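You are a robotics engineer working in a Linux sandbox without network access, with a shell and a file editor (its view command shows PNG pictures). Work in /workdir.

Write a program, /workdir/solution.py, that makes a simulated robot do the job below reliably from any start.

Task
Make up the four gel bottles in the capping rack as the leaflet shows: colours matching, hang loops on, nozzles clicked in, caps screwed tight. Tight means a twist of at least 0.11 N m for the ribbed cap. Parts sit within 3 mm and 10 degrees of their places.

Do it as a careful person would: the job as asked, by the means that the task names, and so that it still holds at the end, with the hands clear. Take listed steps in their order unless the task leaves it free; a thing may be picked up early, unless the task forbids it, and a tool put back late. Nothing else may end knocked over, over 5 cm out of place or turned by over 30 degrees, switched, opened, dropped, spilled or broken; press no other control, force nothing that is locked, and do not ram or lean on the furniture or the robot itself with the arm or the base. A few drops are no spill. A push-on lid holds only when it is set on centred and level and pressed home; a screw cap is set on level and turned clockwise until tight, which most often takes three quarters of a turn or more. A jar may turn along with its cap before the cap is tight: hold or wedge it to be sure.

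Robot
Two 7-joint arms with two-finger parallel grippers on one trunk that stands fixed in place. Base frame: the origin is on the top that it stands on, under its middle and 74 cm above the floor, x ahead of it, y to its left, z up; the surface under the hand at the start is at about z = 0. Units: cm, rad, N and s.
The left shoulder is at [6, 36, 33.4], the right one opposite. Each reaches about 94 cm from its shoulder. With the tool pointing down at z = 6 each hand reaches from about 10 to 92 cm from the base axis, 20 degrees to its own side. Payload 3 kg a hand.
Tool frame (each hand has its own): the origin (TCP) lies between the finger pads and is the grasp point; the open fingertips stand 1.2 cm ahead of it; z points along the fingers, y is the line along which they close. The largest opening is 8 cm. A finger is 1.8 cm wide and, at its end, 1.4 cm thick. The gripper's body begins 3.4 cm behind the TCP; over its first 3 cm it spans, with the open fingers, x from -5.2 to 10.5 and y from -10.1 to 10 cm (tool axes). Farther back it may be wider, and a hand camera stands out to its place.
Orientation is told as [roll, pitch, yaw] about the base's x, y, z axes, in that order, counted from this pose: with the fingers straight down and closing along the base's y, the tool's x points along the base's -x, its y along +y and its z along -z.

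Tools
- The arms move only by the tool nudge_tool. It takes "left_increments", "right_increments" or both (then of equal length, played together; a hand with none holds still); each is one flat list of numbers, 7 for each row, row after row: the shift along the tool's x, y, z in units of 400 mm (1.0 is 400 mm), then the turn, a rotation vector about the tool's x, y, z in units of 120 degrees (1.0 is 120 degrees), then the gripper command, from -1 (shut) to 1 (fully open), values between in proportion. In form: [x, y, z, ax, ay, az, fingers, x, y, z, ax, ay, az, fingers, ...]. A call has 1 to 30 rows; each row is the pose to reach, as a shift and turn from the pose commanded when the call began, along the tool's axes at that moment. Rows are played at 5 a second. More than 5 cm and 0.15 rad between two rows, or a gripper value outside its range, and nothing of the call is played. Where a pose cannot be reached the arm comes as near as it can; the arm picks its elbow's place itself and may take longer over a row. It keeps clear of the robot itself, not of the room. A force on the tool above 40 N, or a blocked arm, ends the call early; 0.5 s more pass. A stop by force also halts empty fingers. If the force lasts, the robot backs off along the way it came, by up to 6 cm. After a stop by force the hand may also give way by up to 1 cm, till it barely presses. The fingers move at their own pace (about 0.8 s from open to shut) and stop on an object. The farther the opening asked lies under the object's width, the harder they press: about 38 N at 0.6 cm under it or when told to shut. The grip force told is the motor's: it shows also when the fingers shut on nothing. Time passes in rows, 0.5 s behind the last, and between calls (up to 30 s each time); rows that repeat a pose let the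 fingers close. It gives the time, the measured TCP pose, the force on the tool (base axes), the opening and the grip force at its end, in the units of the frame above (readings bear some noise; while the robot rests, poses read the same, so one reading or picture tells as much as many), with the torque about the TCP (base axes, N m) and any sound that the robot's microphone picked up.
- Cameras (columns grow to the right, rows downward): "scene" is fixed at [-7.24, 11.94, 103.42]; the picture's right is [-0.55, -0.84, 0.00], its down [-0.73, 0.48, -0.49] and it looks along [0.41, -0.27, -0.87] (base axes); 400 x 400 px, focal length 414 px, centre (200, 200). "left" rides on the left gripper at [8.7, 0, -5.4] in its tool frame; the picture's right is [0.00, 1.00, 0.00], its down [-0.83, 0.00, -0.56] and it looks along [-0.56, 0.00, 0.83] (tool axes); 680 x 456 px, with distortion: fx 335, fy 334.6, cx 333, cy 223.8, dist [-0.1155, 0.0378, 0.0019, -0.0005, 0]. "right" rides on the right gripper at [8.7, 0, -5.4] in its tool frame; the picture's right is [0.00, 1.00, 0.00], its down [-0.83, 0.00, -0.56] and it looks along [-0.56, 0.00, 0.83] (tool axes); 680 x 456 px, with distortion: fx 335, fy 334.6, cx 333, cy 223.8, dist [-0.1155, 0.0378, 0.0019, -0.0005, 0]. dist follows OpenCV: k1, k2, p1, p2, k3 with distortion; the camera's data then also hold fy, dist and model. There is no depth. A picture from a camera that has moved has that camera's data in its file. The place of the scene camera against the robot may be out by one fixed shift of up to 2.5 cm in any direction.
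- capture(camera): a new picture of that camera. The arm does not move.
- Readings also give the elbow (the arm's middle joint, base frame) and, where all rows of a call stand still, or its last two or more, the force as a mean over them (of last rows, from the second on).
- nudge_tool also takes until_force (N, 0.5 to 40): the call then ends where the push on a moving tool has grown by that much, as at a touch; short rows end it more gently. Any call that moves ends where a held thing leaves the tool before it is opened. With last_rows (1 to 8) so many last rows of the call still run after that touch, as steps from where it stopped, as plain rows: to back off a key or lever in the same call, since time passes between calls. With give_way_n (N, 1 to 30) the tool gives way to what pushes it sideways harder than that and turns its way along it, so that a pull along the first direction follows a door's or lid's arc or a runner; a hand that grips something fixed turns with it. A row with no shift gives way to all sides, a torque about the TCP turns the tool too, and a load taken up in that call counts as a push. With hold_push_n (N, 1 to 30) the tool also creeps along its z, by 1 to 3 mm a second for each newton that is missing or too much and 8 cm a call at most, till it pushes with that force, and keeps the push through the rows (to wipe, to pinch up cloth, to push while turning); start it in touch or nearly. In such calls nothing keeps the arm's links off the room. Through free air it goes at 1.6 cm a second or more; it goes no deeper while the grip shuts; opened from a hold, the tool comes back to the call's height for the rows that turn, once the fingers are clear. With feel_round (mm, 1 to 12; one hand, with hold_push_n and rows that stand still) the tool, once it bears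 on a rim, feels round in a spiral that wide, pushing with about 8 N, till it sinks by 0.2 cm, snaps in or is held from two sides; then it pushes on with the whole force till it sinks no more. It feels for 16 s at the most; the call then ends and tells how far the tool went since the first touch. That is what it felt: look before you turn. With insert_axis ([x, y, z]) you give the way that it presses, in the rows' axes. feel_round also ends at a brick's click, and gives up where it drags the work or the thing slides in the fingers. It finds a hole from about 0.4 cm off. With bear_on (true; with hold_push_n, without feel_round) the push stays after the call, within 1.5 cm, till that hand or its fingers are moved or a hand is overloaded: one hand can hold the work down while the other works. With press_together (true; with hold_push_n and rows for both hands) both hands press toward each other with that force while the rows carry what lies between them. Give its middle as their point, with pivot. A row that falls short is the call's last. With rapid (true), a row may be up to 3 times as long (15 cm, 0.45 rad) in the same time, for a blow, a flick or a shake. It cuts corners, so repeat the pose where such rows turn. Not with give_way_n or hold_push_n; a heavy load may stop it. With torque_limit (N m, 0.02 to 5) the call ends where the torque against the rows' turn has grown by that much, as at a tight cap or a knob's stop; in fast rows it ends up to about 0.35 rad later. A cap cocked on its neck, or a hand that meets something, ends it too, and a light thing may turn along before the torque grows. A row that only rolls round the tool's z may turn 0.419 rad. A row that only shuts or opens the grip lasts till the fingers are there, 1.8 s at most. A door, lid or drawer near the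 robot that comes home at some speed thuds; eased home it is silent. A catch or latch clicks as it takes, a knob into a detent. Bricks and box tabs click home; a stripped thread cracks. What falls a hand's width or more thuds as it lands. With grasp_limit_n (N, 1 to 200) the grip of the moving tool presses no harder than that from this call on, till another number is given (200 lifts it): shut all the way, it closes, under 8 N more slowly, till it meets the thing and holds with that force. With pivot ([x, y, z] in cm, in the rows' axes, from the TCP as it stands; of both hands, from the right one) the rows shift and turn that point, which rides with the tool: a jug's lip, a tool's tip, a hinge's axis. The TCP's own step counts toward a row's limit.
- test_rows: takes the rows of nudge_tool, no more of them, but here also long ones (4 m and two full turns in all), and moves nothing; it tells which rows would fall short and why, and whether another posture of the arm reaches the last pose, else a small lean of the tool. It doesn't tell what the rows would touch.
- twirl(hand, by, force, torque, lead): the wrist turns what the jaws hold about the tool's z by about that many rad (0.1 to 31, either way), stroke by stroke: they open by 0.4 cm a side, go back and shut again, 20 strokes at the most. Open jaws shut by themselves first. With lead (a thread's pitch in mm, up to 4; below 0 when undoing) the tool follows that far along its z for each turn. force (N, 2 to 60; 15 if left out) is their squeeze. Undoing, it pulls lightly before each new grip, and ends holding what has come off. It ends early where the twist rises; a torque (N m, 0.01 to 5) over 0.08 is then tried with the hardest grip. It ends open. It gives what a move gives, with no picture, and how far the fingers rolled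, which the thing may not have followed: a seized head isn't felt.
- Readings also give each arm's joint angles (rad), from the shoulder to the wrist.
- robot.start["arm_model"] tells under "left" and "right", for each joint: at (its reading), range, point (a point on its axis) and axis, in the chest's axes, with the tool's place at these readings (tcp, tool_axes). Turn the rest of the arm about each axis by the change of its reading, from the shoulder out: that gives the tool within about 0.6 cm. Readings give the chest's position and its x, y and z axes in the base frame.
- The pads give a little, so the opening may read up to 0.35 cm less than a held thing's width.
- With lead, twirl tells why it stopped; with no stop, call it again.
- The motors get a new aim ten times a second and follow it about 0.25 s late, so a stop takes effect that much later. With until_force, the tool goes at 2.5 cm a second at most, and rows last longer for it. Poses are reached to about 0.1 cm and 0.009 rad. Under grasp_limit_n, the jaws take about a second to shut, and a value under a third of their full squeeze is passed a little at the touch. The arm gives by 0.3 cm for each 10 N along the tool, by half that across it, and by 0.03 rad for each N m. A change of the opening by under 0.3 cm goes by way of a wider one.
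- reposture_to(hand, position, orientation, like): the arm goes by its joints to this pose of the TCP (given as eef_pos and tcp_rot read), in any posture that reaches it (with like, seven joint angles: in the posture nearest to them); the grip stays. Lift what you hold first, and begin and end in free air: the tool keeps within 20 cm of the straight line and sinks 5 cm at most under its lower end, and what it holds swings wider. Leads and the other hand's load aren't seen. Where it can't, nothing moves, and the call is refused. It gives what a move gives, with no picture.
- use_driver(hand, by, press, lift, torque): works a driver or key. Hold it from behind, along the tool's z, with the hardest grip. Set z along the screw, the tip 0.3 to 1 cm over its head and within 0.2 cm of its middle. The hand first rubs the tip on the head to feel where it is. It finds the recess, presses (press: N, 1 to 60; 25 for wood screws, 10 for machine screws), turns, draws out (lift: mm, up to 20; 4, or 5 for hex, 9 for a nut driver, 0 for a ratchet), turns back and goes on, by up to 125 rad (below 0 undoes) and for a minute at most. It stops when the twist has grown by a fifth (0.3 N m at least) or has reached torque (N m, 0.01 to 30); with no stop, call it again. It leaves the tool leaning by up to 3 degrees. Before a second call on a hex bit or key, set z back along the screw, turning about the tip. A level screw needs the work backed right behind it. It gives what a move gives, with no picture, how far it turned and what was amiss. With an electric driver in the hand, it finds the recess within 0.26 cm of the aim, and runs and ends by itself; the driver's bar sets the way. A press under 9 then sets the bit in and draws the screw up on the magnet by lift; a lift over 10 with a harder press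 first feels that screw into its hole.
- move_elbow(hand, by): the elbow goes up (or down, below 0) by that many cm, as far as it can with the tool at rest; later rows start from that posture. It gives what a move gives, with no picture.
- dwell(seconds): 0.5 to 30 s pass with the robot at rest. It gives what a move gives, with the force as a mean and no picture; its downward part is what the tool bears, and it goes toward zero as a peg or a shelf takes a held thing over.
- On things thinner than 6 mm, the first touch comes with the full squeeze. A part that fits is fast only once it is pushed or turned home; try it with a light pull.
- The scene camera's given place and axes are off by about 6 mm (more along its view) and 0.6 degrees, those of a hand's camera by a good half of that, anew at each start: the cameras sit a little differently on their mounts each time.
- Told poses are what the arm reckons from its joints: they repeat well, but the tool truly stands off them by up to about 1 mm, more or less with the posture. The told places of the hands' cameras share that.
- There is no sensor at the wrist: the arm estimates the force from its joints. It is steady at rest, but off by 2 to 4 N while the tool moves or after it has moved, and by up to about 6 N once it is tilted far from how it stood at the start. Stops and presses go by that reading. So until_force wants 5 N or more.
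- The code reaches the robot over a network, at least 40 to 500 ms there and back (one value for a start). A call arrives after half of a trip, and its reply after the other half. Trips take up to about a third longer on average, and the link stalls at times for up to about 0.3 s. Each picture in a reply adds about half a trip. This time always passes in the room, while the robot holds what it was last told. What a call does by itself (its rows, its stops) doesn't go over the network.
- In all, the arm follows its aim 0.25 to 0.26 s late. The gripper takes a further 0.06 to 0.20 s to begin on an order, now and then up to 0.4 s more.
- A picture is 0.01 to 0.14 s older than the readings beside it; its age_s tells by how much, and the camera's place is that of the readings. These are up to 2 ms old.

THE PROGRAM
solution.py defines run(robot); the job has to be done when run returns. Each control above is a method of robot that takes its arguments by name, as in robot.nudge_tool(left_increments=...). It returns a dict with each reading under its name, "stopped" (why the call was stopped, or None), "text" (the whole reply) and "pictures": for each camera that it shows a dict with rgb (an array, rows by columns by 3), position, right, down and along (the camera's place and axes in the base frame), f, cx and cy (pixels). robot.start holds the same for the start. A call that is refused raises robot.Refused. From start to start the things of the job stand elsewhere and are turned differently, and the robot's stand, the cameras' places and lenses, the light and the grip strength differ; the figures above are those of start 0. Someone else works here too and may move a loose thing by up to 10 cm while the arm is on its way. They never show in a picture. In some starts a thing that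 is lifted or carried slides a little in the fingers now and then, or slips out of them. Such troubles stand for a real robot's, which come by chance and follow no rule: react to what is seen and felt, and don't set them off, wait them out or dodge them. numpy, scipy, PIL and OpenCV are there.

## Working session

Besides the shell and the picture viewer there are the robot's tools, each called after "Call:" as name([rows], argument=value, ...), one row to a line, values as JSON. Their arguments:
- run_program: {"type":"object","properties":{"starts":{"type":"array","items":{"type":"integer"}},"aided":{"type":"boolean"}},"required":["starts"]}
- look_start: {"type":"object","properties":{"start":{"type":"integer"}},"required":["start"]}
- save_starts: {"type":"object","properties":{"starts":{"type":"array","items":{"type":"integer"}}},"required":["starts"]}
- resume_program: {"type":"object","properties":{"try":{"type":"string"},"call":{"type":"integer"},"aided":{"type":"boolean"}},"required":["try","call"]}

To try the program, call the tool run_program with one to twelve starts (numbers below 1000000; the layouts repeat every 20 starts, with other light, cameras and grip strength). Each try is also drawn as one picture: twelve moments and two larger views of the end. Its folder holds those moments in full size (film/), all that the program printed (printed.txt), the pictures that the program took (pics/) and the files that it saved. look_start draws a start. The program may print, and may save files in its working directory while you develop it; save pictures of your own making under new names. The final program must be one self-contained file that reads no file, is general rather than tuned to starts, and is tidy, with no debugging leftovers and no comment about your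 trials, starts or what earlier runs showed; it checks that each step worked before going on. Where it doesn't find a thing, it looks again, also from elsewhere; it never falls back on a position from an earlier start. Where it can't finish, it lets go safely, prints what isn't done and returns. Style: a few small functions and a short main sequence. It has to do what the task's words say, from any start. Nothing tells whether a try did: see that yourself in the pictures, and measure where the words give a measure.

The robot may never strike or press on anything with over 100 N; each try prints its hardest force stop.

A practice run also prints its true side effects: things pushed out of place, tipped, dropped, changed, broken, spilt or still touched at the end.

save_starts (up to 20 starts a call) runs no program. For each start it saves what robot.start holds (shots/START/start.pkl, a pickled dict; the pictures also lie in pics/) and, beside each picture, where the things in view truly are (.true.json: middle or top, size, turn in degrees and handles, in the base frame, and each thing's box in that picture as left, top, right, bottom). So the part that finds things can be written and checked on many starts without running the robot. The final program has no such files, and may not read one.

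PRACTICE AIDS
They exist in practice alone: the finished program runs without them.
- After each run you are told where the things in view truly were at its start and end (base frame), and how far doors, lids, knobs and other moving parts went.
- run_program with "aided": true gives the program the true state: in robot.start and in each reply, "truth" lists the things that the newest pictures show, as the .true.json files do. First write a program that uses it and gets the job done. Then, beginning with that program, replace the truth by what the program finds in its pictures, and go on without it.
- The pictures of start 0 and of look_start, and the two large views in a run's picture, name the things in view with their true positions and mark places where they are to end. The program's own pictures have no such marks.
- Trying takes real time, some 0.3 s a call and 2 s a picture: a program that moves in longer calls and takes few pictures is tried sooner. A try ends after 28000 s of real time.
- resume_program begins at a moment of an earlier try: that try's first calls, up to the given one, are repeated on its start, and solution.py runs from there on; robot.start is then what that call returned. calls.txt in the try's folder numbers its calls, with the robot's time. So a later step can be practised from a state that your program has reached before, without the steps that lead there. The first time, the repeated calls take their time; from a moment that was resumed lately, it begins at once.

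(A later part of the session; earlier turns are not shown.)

```bash
cd /workdir; ls; ls tmp; wc -l src/*.py; cat tmp/build.sh; cat src/a_shapes.py
```

```text
__pycache__
devlib.py
job.py
pics
runs
shots
solution.py
src
start0
tmp
__pycache__
a.png
b.png
build.sh
cal.pkl
chroma.py
collect1.py
data.py
exp.py
fit.py
lay.pkl
layouts.py
m0.png
m1.png
metro.py
mont.py
mount_left.npy
mount_right.npy
parts.py
tl.py
tl2.py
tp.py
tv.py
  107 src/a_shapes.py
  290 src/b_vision.py
  136 src/c_arm.py
  183 src/d_bench.py
  270 src/e_job.py
  986 total
cd /workdir; cat src/[a-z]_*.py > job.py
"""Make up four gel bottles in the capping rack: bottles, hang loops, nozzles, caps.

Lengths are in cm and angles in rad. A pose is a 4 x 4 matrix in the base frame. A part's own
frame has its origin under its middle, z along its axis and x along its longer side.
"""
from copy import copy
from dataclasses import dataclass
from itertools import product

import cv2
import numpy as np
from scipy.ndimage import gaussian_filter1d
from scipy.optimize import least_squares
from scipy.spatial.transform import Rotation

PI = np.pi
inv = np.linalg.inv
norm = np.linalg.norm


class Trouble(Exception):
    """A step went wrong; it may be tried again."""


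# ---------------------------------------------------------------- poses and shapes

def shift(x=0.0, y=0.0, z=0.0):
    pose = np.eye(4)
    pose[:3, 3] = x, y, z
    return pose


def turn(x=0.0, y=0.0, z=0.0):
    """The pose that turns by a rotation vector."""
    pose = np.eye(4)
    pose[:3, :3] = cv2.Rodrigues(np.array([x, y, z], float))[0]
    return pose


def turn_of(pose):
    return Rotation.from_matrix(pose[:3, :3]).as_rotvec()


def yaw_of(pose):
    return np.arctan2(pose[1, 0], pose[0, 0])


def carry(pose, points):
    return points @ pose[:3, :3].T + pose[:3, 3]


def nudged(pose, x=0.0, y=0.0, z=0.0, yaw=0.0):
    """The pose shifted along the base's axes and turned about its own upright."""
    return shift(*pose[:3, 3] + (x, y, z)) @ turn(z=yaw) @ shift(*-pose[:3, 3]) @ pose


def solid(*levels, x=0.0, squareness=2.0):
    """Points of a convex body with rounded cross-sections (height, half length, half width)."""
    angles = np.arange(32) * PI / 16
    cos, sin = np.cos(angles), np.sin(angles)
    size = (abs(cos) ** squareness + abs(sin) ** squareness) ** (-1 / squareness)
    return np.vstack([np.c_[x + a * cos * size, b * sin * size, np.full(32, z)] for z, a, b in levels])


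def lathe(*levels, x=0.0):
    return solid(*[(z, radius, radius) for z, radius in levels], x=x)


def corners(low, high):
    return np.array(list(product(*zip(low, high))), float)


@dataclass(frozen=True, eq=False)
class Kind:
    name: str
    solids: list        # convex bodies that make up the outline
    holes: list         # round holes through a flat part
    height: float
    widths: tuple       # across y and across x, where the fingers hold it
    grip_z: float       # height of the TCP over the part's foot
    entry_z: float      # height of the foot over the table where it first can touch its place
    home_z: float       # the same where it is home
    repeat: float       # it looks the same after this turn; 0 for a round part


BOTTLE = Kind('bottle', [solid((0, 1.72, 1.22), (.2, 1.84, 1.34), (4.7, 1.84, 1.34), (5.1, 1.6, 1.1),
                               squareness=3.6), lathe((5.1, .8), (6.8, .8))],
              [], 6.8, (2.7, 3.7), 4.8, 3.2, 1.4, PI)
LOOP = Kind('hang loop', [lathe((0, 1.24), (.4, 1.24)), lathe((0, .85), (.4, .85), x=1.92)],
            [lathe((.4, .87)), lathe((.4, .5), x=1.92)], .4, (2.45,), 1.1, 8.2, 6.6, 2 * PI)
NOZZLE = Kind('nozzle', [lathe((0, .5), (.2, .57), (.7, .57)), lathe((.6, .75), (1.4, .75)),
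                         lathe((1.4, .35), (2, .18))], [], 2.0, (1.5,), 1.95, 8.2, 7.6, 0)
CAP = Kind('cap', [lathe((0, 1.18), (2.85, 1.18), (2.9, 1.12))], [], 2.9, (2.36,), 2.45, 9.6, 7.55, 0)
STEPS = (BOTTLE, LOOP, NOZZLE, CAP)

HUES = {'green': 3.42, 'yellow': -1.44, 'pink': .24, 'purple': 1.29}
WOOD_HUE = -.95
MAT_SIZE, MAT_Z, PEG_Z = (34, 80), .6, 1.4
RACK_SIZE, RACK_Z, POCKETS_Y, PATCH_X = (6.76, 26.92), 3.2, (-9.9, -3.3, 3.3, 9.9), -2.43
TOOL_DOWN = np.diag([-1.0, 1, -1, 1])


def finger_boxes(gap):
    """Both fingers at this opening, as (low corner, high corner) in the tool frame."""
    boxes = [((-.9, gap / 2, -.9), (.9, gap / 2 + 1.5, 1.2)), ((-1.1, gap / 2, -3.4), (1.1, gap / 2 + 2.6, -.9))]
    return boxes + [((low[0], -high[1], low[2]), (high[0], -low[1], high[2])) for low, high in boxes]
```

```bash
cd /workdir; cat src/b_vision.py
```

```text
# ---------------------------------------------------------------- seeing

class View:
    """One picture of a hand camera, with the tool's pose and opening at that moment."""

    def __init__(self, picture, tool, gap, mount):
        self.image = picture['rgb'].astype(np.float32)
        self.lens = np.array([[picture['f'], 0, picture['cx']], [0, picture['fy'], picture['cy']], [0, 0, 1]])
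        self.dist = np.array(picture['dist'], float)
        self.told = shift(*picture['position'])
        self.told[:3, :3] = Rotation.from_matrix(np.c_[picture['right'], picture['down'], picture['along']]).as_matrix()
        self.tool = tool
        self.remount(mount)
        self.shown = np.ones(self.image.shape[:2], np.float32)
        self.hide(carry(tool, corners(*box)) for box in finger_boxes(gap))

    def remount(self, mount):
        self.camera = self.told @ shift(*mount[:3]) @ turn(*mount[3:])

    def project(self, points):
        local = (points - self.camera[:3, 3]) @ self.camera[:3, :3]
        x, y = np.moveaxis(np.clip(local[..., :2] / np.maximum(local[..., 2:], .1), -2.5, 2.5), -1, 0)
        k1, k2, p1, p2, k3 = self.dist
        r2 = x * x + y * y
        radial = 1 + r2 * (k1 + r2 * (k2 + r2 * k3))
        flat = np.stack([x * radial + 2 * p1 * x * y + p2 * (r2 + 2 * x * x),
                         y * radial + p1 * (r2 + 2 * y * y) + 2 * p2 * x * y], -1)
        return flat * np.diag(self.lens)[:2] + self.lens[:2, 2]

    def point_at(self, pixel, z):
        flat = cv2.undistortPoints(np.array([[pixel]], float), self.lens, self.dist).ravel()
        ray = self.camera[:3, :3] @ np.r_[flat, 1]
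        return self.camera[:3, 3] + ray * (z - self.camera[2, 3]) / min(ray[2], -.05)

    def sample(self, image, pixels, outside=0):
        return cv2.remap(image, pixels.astype(np.float32), None, cv2.INTER_LINEAR, borderValue=outside)

    def hull(self, points):
        return cv2.convexHull(self.project(points).astype(np.float32))[:, 0]

    def mask(self, outlines):
        mask = np.zeros(self.image.shape[:2], np.uint8)
        for outline in outlines:
            cv2.fillPoly(mask, [np.round(outline).astype(np.int32)], 1)
        return mask

    def hide(self, bodies):
        """Leave out the pixels in which these convex bodies stand."""
        self.shown = self.shown * (1 - cv2.dilate(self.mask(map(self.hull, bodies)), np.ones((7, 7))))
        return self

    def without(self, bodies):
        return copy(self).hide(bodies)

    def patch(self, pose, size):
        """Mask of a flat rectangle."""
        side = np.linspace(-.5, .5, 40)
        ring = np.vstack([np.c_[side, side * 0 - .5], np.c_[side * 0 + .5, side]])
        return self.mask([self.project(carry(pose, np.c_[np.vstack([ring, -ring]) * size, np.zeros(160)]))]) > 0

    def segment(self, mat):
        """Sort the pixels into the four colours and bare ground, with the mat as the grey reference."""
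        smooth = cv2.GaussianBlur(self.image, (0, 0), 1.0)
        logs = np.log(smooth + 4)
        shown = self.shown > 0
        on_mat = self.patch(mat, MAT_SIZE) & shown
        grey = logs[on_mat][::7] if on_mat.sum() > 2000 else logs[::5, ::5].reshape(-1, 3)
        red, green, blue = np.moveaxis(logs - np.median(grey, 0), -1, 0)
        chroma = (red - green - .045) + 1j * (blue - green + .05)
        self.strength, hue = abs(chroma), np.angle(chroma)

        def tinted(about, within):
            return shown & (self.strength > .1) & (np.cos(hue - about) > np.cos(within))

        wood = tinted(WOOD_HUE, .27) & (self.strength < .4)
        glare = (smooth.max(2) > 248) & ~on_mat
        self.colours = {name: tinted(about, .4) & ~wood & ~glare for name, about in HUES.items()}
        plain = ~np.any(list(self.colours.values()), 0)
        self.ground = wood | (plain & on_mat & (green < .4))
        self.whitish = plain & on_mat & ~wood & (green > .6)
        self.evidences = {}
        return self

    def evidence(self, kind, colour):
        """For each pixel, from 1 (shows such a part) to -1 (can't): bottles are pale, the rest vivid."""
        key = kind is BOTTLE, colour
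        if key not in self.evidences:
            if kind is BOTTLE:
                tint = self.colours[colour] * np.clip((.42 - self.strength) / .1, -.5, 1) + .4 * self.whitish
            else:
                tint = self.colours[colour] * np.clip((self.strength - .17) / .1, -.3, 1) - .4 * self.whitish
            self.evidences[key] = (tint - self.ground).astype(np.float32)
        return self.evidences[key]

    def seek_edges(self, pixels, normals, reach):
        """The strongest edge within reach along each normal, and a weight for it."""
        steps = np.arange(-reach - 2, reach + 2.01, .5)
        lines = pixels[:, None] + steps[:, None] * normals[:, None]
        along = normals[:, None, ::-1] * (1, -1)
        profile = sum(self.sample(self.image, lines + k * along) for k in (-1.3, 0, 1.3)) / 3
        slope = norm(gaussian_filter1d(profile, 1.7, axis=1, order=1), axis=2)
        best = 2 + (slope * np.exp(-.5 * (steps / reach) ** 2))[:, 2:-2].argmax(1)
        rows = np.arange(len(best))[:, None]
        for _ in range(2):
            best = np.clip(best - 1 + slope[rows, best[:, None] + (-1, 0, 1)].argmax(1), 1, len(steps) - 2)
        before, peak, after = slope[rows, best[:, None] + (-1, 0, 1)].T
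        offset = steps[best] + .25 * np.clip((after - before) / (2 * peak - before - after + 1e-9), -2, 2)
        weight = np.minimum(peak / 3, 1) * (self.sample(self.shown, lines).min(1) > .5)
        return pixels + offset[:, None] * normals, weight


def fit_edges(views, edges_of, pose_of, start, prior, reaches):
    """Move a model until its edges lie on those in the pictures.

    pose_of(values) gives the model's pose, edges_of(view, pose) its edge points with their normals
    in the picture, and prior(values) further residuals. Returns the values and the share of edge
    points that fit.
    """
    values = np.array(start, float)
    for reach in reaches:
        pose, found = pose_of(values), []
        for view in views:
            points, normals = edges_of(view, pose)
            found.append((view, points, normals, *view.seek_edges(view.project(carry(pose, points)), normals, reach)))

        def misses(trial):
            moved = pose_of(trial)
            return np.concatenate([((view.project(carry(moved, points)) - edges) * normals).sum(1) * weight
                                   for view, points, normals, edges, weight in found])

        values = least_squares(lambda trial: np.r_[misses(trial), prior(trial)], values,
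                               loss='cauchy', f_scale=max(.5, reach / 4), max_nfev=25).x
    weights = np.concatenate([entry[-1] for entry in found])
    return values, (weights * (abs(misses(values)) < weights)).sum() / (weights.sum() + 10)


def rack_edges(view, pose):
    """The edges on the rack's top: its rim, the pockets and the colour patches."""
    outlines = [(0, 0, RACK_SIZE[0] / 2, RACK_SIZE[1] / 2, .4, 12, 40)]
    for y in POCKETS_Y:
        outlines += [(0, y, 1.42, 1.92, .8, 4, 6), (PATCH_X, y, .555, 1.4, .25, 3, 6)]
    edges = []
    for (x, y, half_x, half_y, corner, count_x, count_y), side in product(outlines, (1, -1)):
        edges += [(x + side * half_x, y + u * (half_y - corner), 0, 0, 1, 0) for u in np.linspace(-1, 1, count_y)]
        edges += [(x + u * (half_x - corner), y + side * half_y, 0, 1, 0, 0) for u in np.linspace(-1, 1, count_x)]
    points, tangents = np.hsplit(np.array(edges), 2)
    along = view.project(carry(pose, points + .01 * tangents)) - view.project(carry(pose, points))
    return points, along[:, ::-1] * (-1, 1) / (norm(along, axis=1, keepdims=True) + 1e-9)


def part_edges(kind, view, pose):
    """Points of a part's outline as this view sees it."""
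    hulls = [view.hull(carry(pose, body)) for body in kind.solids]
    edges = []
    for body, own in zip(kind.solids, hulls):
        pixels = view.project(carry(pose, body)).astype(np.float32)
        order = cv2.convexHull(pixels, returnPoints=False).ravel()
        for a, b in zip(order, np.roll(order, -1)):
            side = pixels[b] - pixels[a]
            count = max(1, int(norm(side) / 2.5))
            for u in (np.arange(count) + .5) / count:
                pixel = (pixels[a] + u * side).tolist()
                if all(hull is own or cv2.pointPolygonTest(hull, pixel, True) < -.5 for hull in hulls):
                    edges.append(np.r_[body[a] + u * (body[b] - body[a]), side[::-1] * (1, -1) / (norm(side) + 1e-9)])
    return np.hsplit(np.array(edges), [3])


def find_rectangle(views, size, z, contrast, yaws):
    """Pose of a bright (contrast 1) or dark (-1) rectangle lying at height z."""
    cell = .25
    grid = np.stack(np.meshgrid(np.arange(0, 70, cell), np.arange(-70, 70, cell), z, indexing='ij'), -1)[:, :, 0]
    seen = [view.sample(view.shown, view.project(grid)) for view in views]
    logs = [view.sample(np.log(view.image.mean(2) + 4), view.project(grid)) for view in views]
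    weight = (sum(seen) > .99).astype(np.float32)
    mosaic = sum(a * b for a, b in zip(seen, logs)) / np.maximum(sum(seen), .5) * weight
    half = int(max(size) / 2 / cell) + 12
    offsets = np.stack(np.meshgrid(*[np.arange(-half, half + 1) * cell] * 2, indexing='ij'), -1)

    def mean_over(area):
        total, count = (cv2.filter2D(layer, -1, area.astype(np.float32), borderType=cv2.BORDER_CONSTANT)
                        for layer in (mosaic, weight))
        return total / np.maximum(count, 1), np.clip(count / area.sum(), 0, 1)

    best = (-np.inf, None)
    for yaw in yaws:
        beyond = (abs(offsets @ turn(z=yaw)[:2, :2]) - np.divide(size, 2)).max(2)
        (inner, share), (outer, _) = mean_over((beyond <= 0) & (beyond > -1.5)), mean_over((beyond > 0) & (beyond < 1.5))
        score = contrast * (inner - outer) * share ** .5
        if score.max() > best[0]:
            best = score.max(), shift(*grid.reshape(-1, 3)[score.argmax()]) @ turn(z=yaw)
    return best[1] if best[0] > .4 else None


def fit_rack(views, rack, reaches=(5, 3, 2)):
    def pose_of(values):
        return nudged(rack, *values)

    values, share = fit_edges(views, rack_edges, pose_of, np.zeros(4), lambda values: values * (2, 2, 5, 50), reaches)
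    return pose_of(values), share


def fit_mount(views, rack):
    """How the camera truly sits on the hand, from views of the rack taken from several sides."""
    def pose_of(values):
        for view in views:
            view.remount(values[3:])
        return nudged(rack, values[0], values[1], 0, values[2])

    values, share = fit_edges(views, rack_edges, pose_of, np.zeros(9),
                              lambda values: values[3:] * np.repeat([2, 100], 3), (14, 9, 6, 4, 3, 2, 2))
    return pose_of(values), values[3:], share


def agreement(view, kind, colour, pose):
    """From 1 where the view shows just this part in this pose, over 0 (can't tell), to -1."""
    hulls = [view.hull(carry(pose, body)) for body in kind.solids]
    rim = 2 + int(.3 * view.lens[0, 0] / norm(pose[:3, 3] - view.camera[:3, 3]))
    low = np.maximum(np.vstack(hulls).min(0).astype(int) - rim, 0)
    high = np.minimum(np.vstack(hulls).max(0).astype(int) + rim + 2, view.image.shape[1::-1])
    if min(high - low) < 3:
        return 0.0
    inside = np.zeros((high - low)[::-1], np.uint8)
    holes = [view.hull(carry(pose, hole)) for hole in kind.holes]
    for value, outlines in ((1, hulls), (0, holes)):
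        for outline in outlines:
            cv2.fillConvexPoly(inside, ((outline - low) * 16).astype(np.int32), value, shift=4)
    around = cv2.dilate(inside, np.ones((3, 3)), iterations=rim) > inside
    inside = inside > 0
    evidence = view.evidence(kind, colour)[low[1]:high[1], low[0]:high[0]]
    area = max(inside.sum(), max(map(cv2.contourArea, hulls)) * .7, 1)
    return evidence[inside].sum() / area - .7 * np.maximum(evidence[around], 0).sum() / max(around.sum(), 1)


def blob_centres(view, kind, colour):
    mask = ((view.evidence(kind, colour) > .5) & view.colours[colour]).astype(np.uint8)
    mask = cv2.morphologyEx(cv2.morphologyEx(mask, cv2.MORPH_OPEN, np.ones((3, 3))), cv2.MORPH_CLOSE, np.ones((5, 5)))
    _, _, stats, centres = cv2.connectedComponentsWithStats(mask)
    return centres[1:][stats[1:, cv2.CC_STAT_AREA] > (100 if kind is BOTTLE else 30)]


def locate(views, kind, colour, rests, allowed):
    """The pose in which the views best agree with the part, and their summed agreement."""
    def score(pose):
        values = np.array([agreement(view, kind, colour, pose) for view in views])
        return values @ abs(values) if allowed(pose) else -9

    def climb(value, pose):
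        for step in (.5, .25, .1):
            moves = [sign * np.array(move) for sign in (1, -1) for move in
                     [(step, 0, 0, 0), (0, step, 0, 0), (0, 0, 0, step * .7)][:3 if turns(pose) else 2]]
            for _ in range(5):
                better = max(((score(trial), trial) for trial in (nudged(pose, *move) for move in moves)), key=first)
                if better[0] <= value:
                    break
                value, pose = better
        return value, pose

    def turns(pose):
        return kind.repeat or pose[2, 2] < .5

    def first(pair):
        return pair[0]

    middle = np.mean([np.vstack(kind.solids).min(0), np.vstack(kind.solids).max(0)], 0)
    starts = []
    for view, rest in product(views, rests):
        span = kind.repeat if rest[2, 2] > .5 else 2 * PI
        for pixel in blob_centres(view, kind, colour):
            centre = view.point_at(pixel, carry(rest, middle)[2])
            poses = [turn(z=yaw) @ rest for yaw in np.arange(0, span + .01 * (span == 0), PI / 4)]
            poses = [shift(*centre - carry(pose, middle)) @ pose for pose in poses]
            starts.append(max(((agreement(view, kind, colour, pose), pose) for pose in poses if allowed(pose)),
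                              key=first, default=(-9, None)))
    starts = [(score(pose), pose) for value, pose in starts if value > -.1]
    value, pose = max((climb(*start) for start in sorted(starts, key=first)[-4:]), key=first, default=(-9, None))
    return pose, value


def refine(views, kind, pose, reaches=(8, 5, 3, 2.5)):
    """Fit the outline of a part that rests on something level."""
    def pose_of(values):
        return nudged(pose, *values)

    turns = kind.repeat or pose[2, 2] < .5
    stiffness = (1, 1, 12 if len(views) > 1 else 1000, 1 if turns else 1000)
    values, share = fit_edges(views, lambda view, at: part_edges(kind, view, at), pose_of, np.zeros(4),
                              lambda values: values * stiffness, reaches)
    return pose_of(values), share
```

```bash
cd /workdir; cat src/c_arm.py; cat src/d_bench.py
```

```text
# ---------------------------------------------------------------- the arms

GRIP_FORCE = 24
HAND_BOXES = [((-2.5, -10.1, -11), (2.5, 10.1, -3.4)), ((-5.2, -1.7, -9), (0, 1.7, -4.3)),
              ((7, -1.8, -8.5), (10.6, 1.8, -3.6)), ((0, -2, -11), (10.6, 2, -6))]


class Arm:
    """One arm: its kinematics, its last readings and its plain moves."""

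    def __init__(self, robot, side):
        self.robot, self.side, self.sign = robot, side, 1 if side == 'left' else -1
        model, chest = robot.start['arm_model'][side], shift(*robot.start['chest position'])
        chest[:3, :3] = np.transpose(robot.start['chest axes'])
        self.zero, self.limits = np.array(model['at']), np.array(model['range'])
        self.pivots = carry(chest, np.array(model['point']))
        self.axes = np.array(model['axis']) @ chest[:3, :3].T
        self.axes /= norm(self.axes, axis=1, keepdims=True)
        self.tip = chest @ shift(*model['tcp'])
        self.tip[:3, :3] = Rotation.from_matrix(chest[:3, :3] @ np.transpose(model['tool_axes'])).as_matrix()
        self.mount = np.zeros(6)    # correction of the camera's told pose
        self.rack = None            # the rack's pose as this arm reckons it
        self.load = None            # points of the held part, in the tool frame
        self.fingers = 1.0
        self.note(robot.start)
        self.aim = self.tool

    def forward(self, joints):
        """The tool's pose, and a point on each joint's axis with its direction."""
        turns = Rotation.from_rotvec(self.axes * (joints - self.zero)[:, None]).as_matrix()
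        pose, pivots, axes = np.eye(4), [], []
        for pivot, axis, rotation in zip(self.pivots, self.axes, turns):
            pivots.append(carry(pose, pivot))
            axes.append(pose[:3, :3] @ axis)
            pose[:3, 3] += pose[:3, :3] @ (pivot - rotation @ pivot)
            pose[:3, :3] = pose[:3, :3] @ rotation
        return pose @ self.tip, np.array(pivots), np.array(axes)

    def solve(self, tool, near=None):
        """Joint angles for a pose, elbow up and well inside their ranges, or None."""
        out = carry(tool, np.array([0, 0, -20.6])) - self.pivots[1]
        if not 22 < norm(out) < 83:
            return None
        bearing = np.arctan2(out[1], out[0])
        roll = self.sign * (yaw_of(tool @ turn(z=-PI / 2)) - PI / 2 - bearing)
        middle = self.limits[6].mean()
        roll = (roll - middle + PI) % (2 * PI) + middle - PI
        joints = np.array([-self.sign * bearing, .3, 0, 2.1, 0, .8, roll] if near is None else near)
        for _ in range(20):
            pose, pivots, axes = self.forward(joints)
            error = np.r_[(tool - pose)[:3, 3] / 40, cv2.Rodrigues((tool @ inv(pose))[:3, :3])[0].ravel()]
            if norm(error) < 5e-4:
                inside = np.all(abs(joints - self.limits.mean(1)) < np.ptp(self.limits, axis=1) / 2 - .06)
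                return joints if inside and joints[3] > .6 and joints[5] > .25 and abs(joints[4]) < 1.5 else None
            jacobian = np.vstack([np.cross(axes, pose[:3, 3] - pivots).T / 40, axes.T]) * (1, 1, 0, 1, 1, 1, 1)
            step = jacobian.T @ np.linalg.solve(jacobian @ jacobian.T + 1e-4 * np.eye(6), error)
            joints = joints + step * min(1, .6 / abs(step).max())
        return None

    def links(self, joints):
        """The tool's pose, and spheres (x, y, z, radius) round the links from the elbow on."""
        tool, pivots, axes = self.forward(joints)
        elbow, wrist = pivots[3], pivots[5]
        return tool, np.array([[*centre, radius] for centre, radius in [
            (elbow + 4.5 * axes[3], 7.5), (elbow - 4.5 * axes[3], 7.5), (pivots[2], 7),
            (.7 * elbow + .3 * wrist, 7), (.35 * elbow + .65 * wrist + 6 * axes[5], 6.5),
            (wrist + 7 * axes[5], 6.5), (wrist, 6.5),
            (carry(tool, np.array([0, 0, -22])), 5.8), (carry(tool, np.array([0, 0, -14])), 5.3)]])

    def column(self):
        """Spheres round the upright foot of the arm."""
        return np.array([[*self.pivots[1][:2], z, 7.5] for z in range(0, 36, 5)])

    def body(self):
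        """Spheres round the whole arm as it stands, for the other one to keep clear of."""
        tool, pivots, axes = self.forward(self.joints)
        upper = [[*pivots[1] + side * 5.5 * axes[1], 7.5] for side in (1, -1)] + [[*pivots[1:3].mean(0), 7.5]]
        hand = carry(tool, np.vstack([corners(*box) for box in HAND_BOXES + finger_boxes(self.gap)]))
        return np.vstack([self.column(), upper, self.links(self.joints)[1], np.c_[hand, np.full(len(hand), 2)]])

    def note(self, reply):
        self.reply = reply
        self.joints = np.array(reply[self.side + '_joint angles'], float)
        self.gap = reply[self.side + '_finger_gap']
        self.tool = shift(*reply[self.side + '_eef_pos'])
        self.tool[:3, :3] = Rotation.from_euler('xyz', reply[self.side + '_tcp_rot']).as_matrix() @ TOOL_DOWN[:3, :3]

    def call(self, control, **arguments):
        """Use one of the robot's controls; returns why it stopped early, or ''."""
        try:
            self.note(getattr(self.robot, control)(**arguments))
        except self.robot.Refused as refusal:
            raise Trouble(f'the {self.side} arm refused a move: {refusal}') from None
        return self.reply['stopped'] or ''

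    def swing(self, tool, joints):
        """Go to a pose by the joints, through free air."""
        angles = Rotation.from_matrix((tool @ TOOL_DOWN)[:3, :3]).as_euler('xyz')
        stopped = self.call('reposture_to', hand=self.side, position=tool[:3, 3].tolist(),
                            orientation=angles.tolist(), like=joints.tolist())
        self.aim = self.tool if stopped else tool
        if stopped:
            raise Trouble(stopped)

    def move(self, tool, step=2.5, turn_step=.12, rest=0, **stops):
        """Go straight to a pose; returns whether one of the asked stops ended the move."""
        way = inv(self.aim) @ tool
        row = np.r_[way[:3, 3] / 40, turn_of(way) / np.radians(120)]
        count = int(np.clip(np.ceil(max(norm(way[:3, 3]) / step, norm(turn_of(way)) / turn_step)), 1, 30 - rest))
        rows = [[*row * min(k / count, 1), self.fingers] for k in range(1, count + rest + 1)]
        stopped = self.call('nudge_tool', **{self.side + '_increments': np.ravel(rows).tolist()}, **stops)
        if 'line' in stopped:
            self.aim = nudged(tool, z=self.tool[2, 3] - tool[2, 3])
        else:
            self.aim = self.tool if stopped else tool
        if stopped and not (stops and 'asked' in stopped):
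            raise Trouble(stopped)
        return bool(stopped)

    def rise_to(self, z):
        if z > self.tool[2, 3] + .1:
            self.move(nudged(self.aim, z=z - self.aim[2, 3]))

    def open(self, gap):
        self.fingers, self.load = min(gap / 4 - 1, 1), None
        if abs(self.gap - gap) > .2:
            self.move(self.aim, rest=1)

    def shut(self):
        self.fingers = -1.0
        self.move(self.aim, rest=1, grasp_limit_n=GRIP_FORCE)

    def look(self):
        return View(self.robot.capture(camera=self.side)['pictures'][self.side], self.tool, self.gap, self.mount)


# ---------------------------------------------------------------- the bench and the planning

LEAST_CLEARANCE = .25
FINGER_PLAY = 1.1
HOVER_Z = 12


@dataclass(eq=False)
class Part:
    kind: Kind
    colour: str
    pose: np.ndarray = None     # None while it is held or not found
    done: bool = False

    def __str__(self):
        return f'{self.colour} {self.kind.name}'

    def bodies(self):
        return [carry(self.pose, body) for body in self.kind.solids]


@dataclass
class Plan:
    arm: Arm
    grasp: np.ndarray           # the tool's pose in the part's frame
    width: float
    home_yaw: float             # the part's turn against the rack when it is home
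    cost: float


def box_distance(boxes, pose, spheres):
    """Least distance from boxes, given in the frame of a pose, to spheres."""
    centres = carry(inv(pose), spheres[:, :3])
    near = norm(centres, axis=1) < 22 + spheres[:, 3]
    low, high = np.array(boxes).transpose(1, 0, 2)[:, :, None]
    beyond = np.maximum(np.maximum(low - centres[near], centres[near] - high), 0)
    return (norm(beyond, axis=2) - spheres[near, 3]).min(initial=9)


class Bench:
    """What is known of the work place, and moves that keep clear of it."""

    def __init__(self, robot):
        self.arms = Arm(robot, 'right'), Arm(robot, 'left')
        self.parts = [Part(kind, colour) for kind in STEPS for colour in HUES]
        self.mat = None
        self.pockets = {}       # colour: y along the rack
        self.pegs = []
        self.active = None

    def other(self, arm):
        return self.arms[arm is self.arms[0]]

    def home(self, part, rack, yaw=0.0):
        return rack @ shift(0, self.pockets[part.colour], part.kind.home_z - RACK_Z) @ turn(z=yaw)

    def obstacles(self, arm, ignore=()):
        """Spheres for the robot's other members, and points for all that stands on the mat."""
        points = [body[::2] for part in self.parts if part.pose is not None and part not in ignore
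                  for body in part.bodies()]
        points += [carry(peg, lathe((0, 1.1), (.8, .7))[::4]) for peg in self.pegs
                   if all(part.pose is None or norm((part.pose - peg)[:2, 3]) > 1 for part in ignore)]
        rack = arm.rack if arm.rack is not None else self.other(arm).rack
        if rack is not None:
            grid = product(np.linspace(-.5, .5, 8) * RACK_SIZE[0], np.linspace(-.5, .5, 36) * RACK_SIZE[1], [0])
            points.append(carry(rack, np.array(list(grid))))
        points = np.vstack(points + [np.zeros((0, 3))])
        trunk = [(0, 0, 2, 5.3), (3.5, 0, 10, 3.5)] + [(0, 0, z, 2.5) for z in range(8, 100, 4)]
        members = np.vstack([trunk, arm.column(), self.other(arm).body()]) + (0, 0, 0, 1.2)
        return np.vstack([members, np.c_[points, np.zeros(len(points))]])

    def room_distance(self, points):
        """Distance to the side wall, the back wall, the leaflet that leans on it and the shelf above."""
        x, y, z = (points - ((30.9, -6.6, 0) if self.mat is None else (*self.mat[:2, 3], 0))).T
        return np.min([59.5 - y, 37.5 - x, .58 * z - .815 * (x - 18.2),
                       np.hypot(np.maximum(15 - x, 0), np.maximum(73 - z, 0))], 0)

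    def hand_clearance(self, tool, gap, obstacles, load=None):
        boxes = HAND_BOXES + finger_boxes(gap) + ([] if load is None else [(load.min(0), load.max(0))])
        outer = carry(tool, np.vstack([corners(*box) for box in HAND_BOXES]))
        return min(box_distance(boxes, tool, obstacles), self.room_distance(outer).min(), outer[:, 2].min() - MAT_Z)

    def link_clearance(self, spheres, obstacles):
        apart = norm(spheres[:, None, :3] - obstacles[:, :3], axis=2) - spheres[:, 3:] - obstacles[:, 3]
        return min(apart.min(), (self.room_distance(spheres[:, :3]) - spheres[:, 3]).min() - 1)

    def reaches(self, arm, tool, obstacles):
        """Whether the arm can come straight down to this pose from the hover height."""
        joints = None
        for pose in (tool, nudged(tool, z=max(HOVER_Z + 4 - tool[2, 3], 0))):
            joints = arm.solve(pose, joints)
            if joints is None or self.link_clearance(arm.links(joints)[1], obstacles) < 0:
                return False
        return True

    def way_is_clear(self, arm, postures, obstacles):
        def clearance(joints):
            tool, spheres = arm.links(joints)
            return min(self.hand_clearance(tool, arm.gap, obstacles, arm.load), self.link_clearance(spheres, obstacles))

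        least = min(.8, clearance(postures[0]) - .1, max(clearance(postures[-1]) - .1, 0))
        return all(clearance(joints) >= least for a, b in zip(postures, postures[1:])
                   for joints in np.linspace(a, b, 2 + int(max(abs(b - a) * (35, 35, 20, 25, 10, 10, 6)))))

    def travel(self, arm, tool):
        """Take an arm to a pose in free air, by way of higher points if need be."""
        obstacles = self.obstacles(arm)
        here, there = nudged(arm.tool, z=7), nudged(tool, z=7)
        hubs = [shift(37, y * arm.sign, z) @ TOOL_DOWN for y, z in ((30, 32), (12, 28))]
        for way in ([], [here], [there], [here, there], hubs[:1], hubs[1:], [here, hubs[0], there],
                    [here, hubs[1], there]):
            poses = way + [tool]
            postures = [arm.solve(pose) for pose in poses]
            if all(joints is not None for joints in postures) and \
                    self.way_is_clear(arm, [arm.joints] + postures, obstacles):
                for pose, joints in zip(poses, postures):
                    arm.swing(pose, joints)
                return
        raise Trouble(f'the {arm.side} arm has no clear way to {tool[:3, 3].round(1)}')

    def parking(self, arm):
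        return shift(32, 35 * arm.sign, 53) @ TOOL_DOWN

    def park(self, arm):
        if norm((arm.tool - self.parking(arm))[:3, 3]) > 2:
            self.travel(arm, self.parking(arm))

    def engage(self, arm):
        """One arm works at a time; the other waits out of the way."""
        self.park(self.other(arm))
        self.active = arm
        return arm

    def obstacles_when_engaged(self, arm, ignore):
        other = self.other(arm)
        joints, other.joints = other.joints, other.solve(self.parking(other))
        obstacles = self.obstacles(arm, ignore)
        other.joints = joints
        return obstacles

    def descent_clearance(self, tool, width, obstacles):
        return min(self.hand_clearance(nudged(tool, z=z), width + FINGER_PLAY, obstacles) for z in (0, 2.5, 5, 9))

    def grasps(self, part):
        """Ways to hold a part that stands upright, as (cost, grasp, width)."""
        kind = part.kind
        if kind is BOTTLE:
            sides = [(k * PI / 2, kind.widths[k % 2], 2.5 * (k % 2)) for k in range(4)]
        elif kind is LOOP:
            sides = [(k * PI + off, kind.widths[0], 3 * abs(off)) for k in (0, 1) for off in np.arange(-3, 4) * .15]
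        else:
            sides = [(k * PI / 12, kind.widths[0], 0) for k in range(24)]
        for (yaw, width, cost), lean in product(sides, (0, .15, -.15, .3, -.3, .45)):
            z = kind.grip_z + 1.2 * (np.cos(lean) - 1) + .6 * abs(np.sin(lean))
            yield cost + 12 * abs(lean), turn(z=yaw) @ shift(z=z) @ turn(y=lean) @ TOOL_DOWN, width

    def plan(self, part):
        """The best arm and grasp that both pick the part up and bring it home, or None."""
        stack = [other for other in self.parts if other.colour == part.colour and other.done]
        options = []
        for arm in self.arms:
            at_pick, at_home = (self.obstacles_when_engaged(arm, [part] + more) for more in ([], stack))
            reach = norm(part.pose[:2, 3] - arm.pivots[1, :2])
            extra = (arm is not self.active) + max(reach - 66, 0) / 4
            options += [(cost + extra, arm, grasp, width, at_pick, at_home) for cost, grasp, width in self.grasps(part)]
        best = None
        for cost, arm, grasp, width, at_pick, at_home in sorted(options, key=lambda option: option[0]):
            if best and cost >= best.cost:
                break
            room = self.descent_clearance(part.pose @ grasp, width, at_pick)
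            cost += 5 * max(1 - room, 0)
            if room < LEAST_CLEARANCE or (best and cost >= best.cost) or not self.reaches(arm, part.pose @ grasp, at_pick):
                continue
            yaws = np.arange(0, 2 * PI, part.kind.repeat) if part.kind.repeat else \
                np.array([0, 6, 1, 5, 7, 11, 2, 4, 8, 10, 3, 9]) * PI / 6 - yaw_of(grasp)
            for yaw in yaws:
                tool = self.home(part, arm.rack, yaw) @ grasp
                if self.descent_clearance(tool, width, at_home) > LEAST_CLEARANCE and self.reaches(arm, tool, at_home):
                    best = Plan(arm, grasp, width, yaw, cost)
                    break
        return best
```

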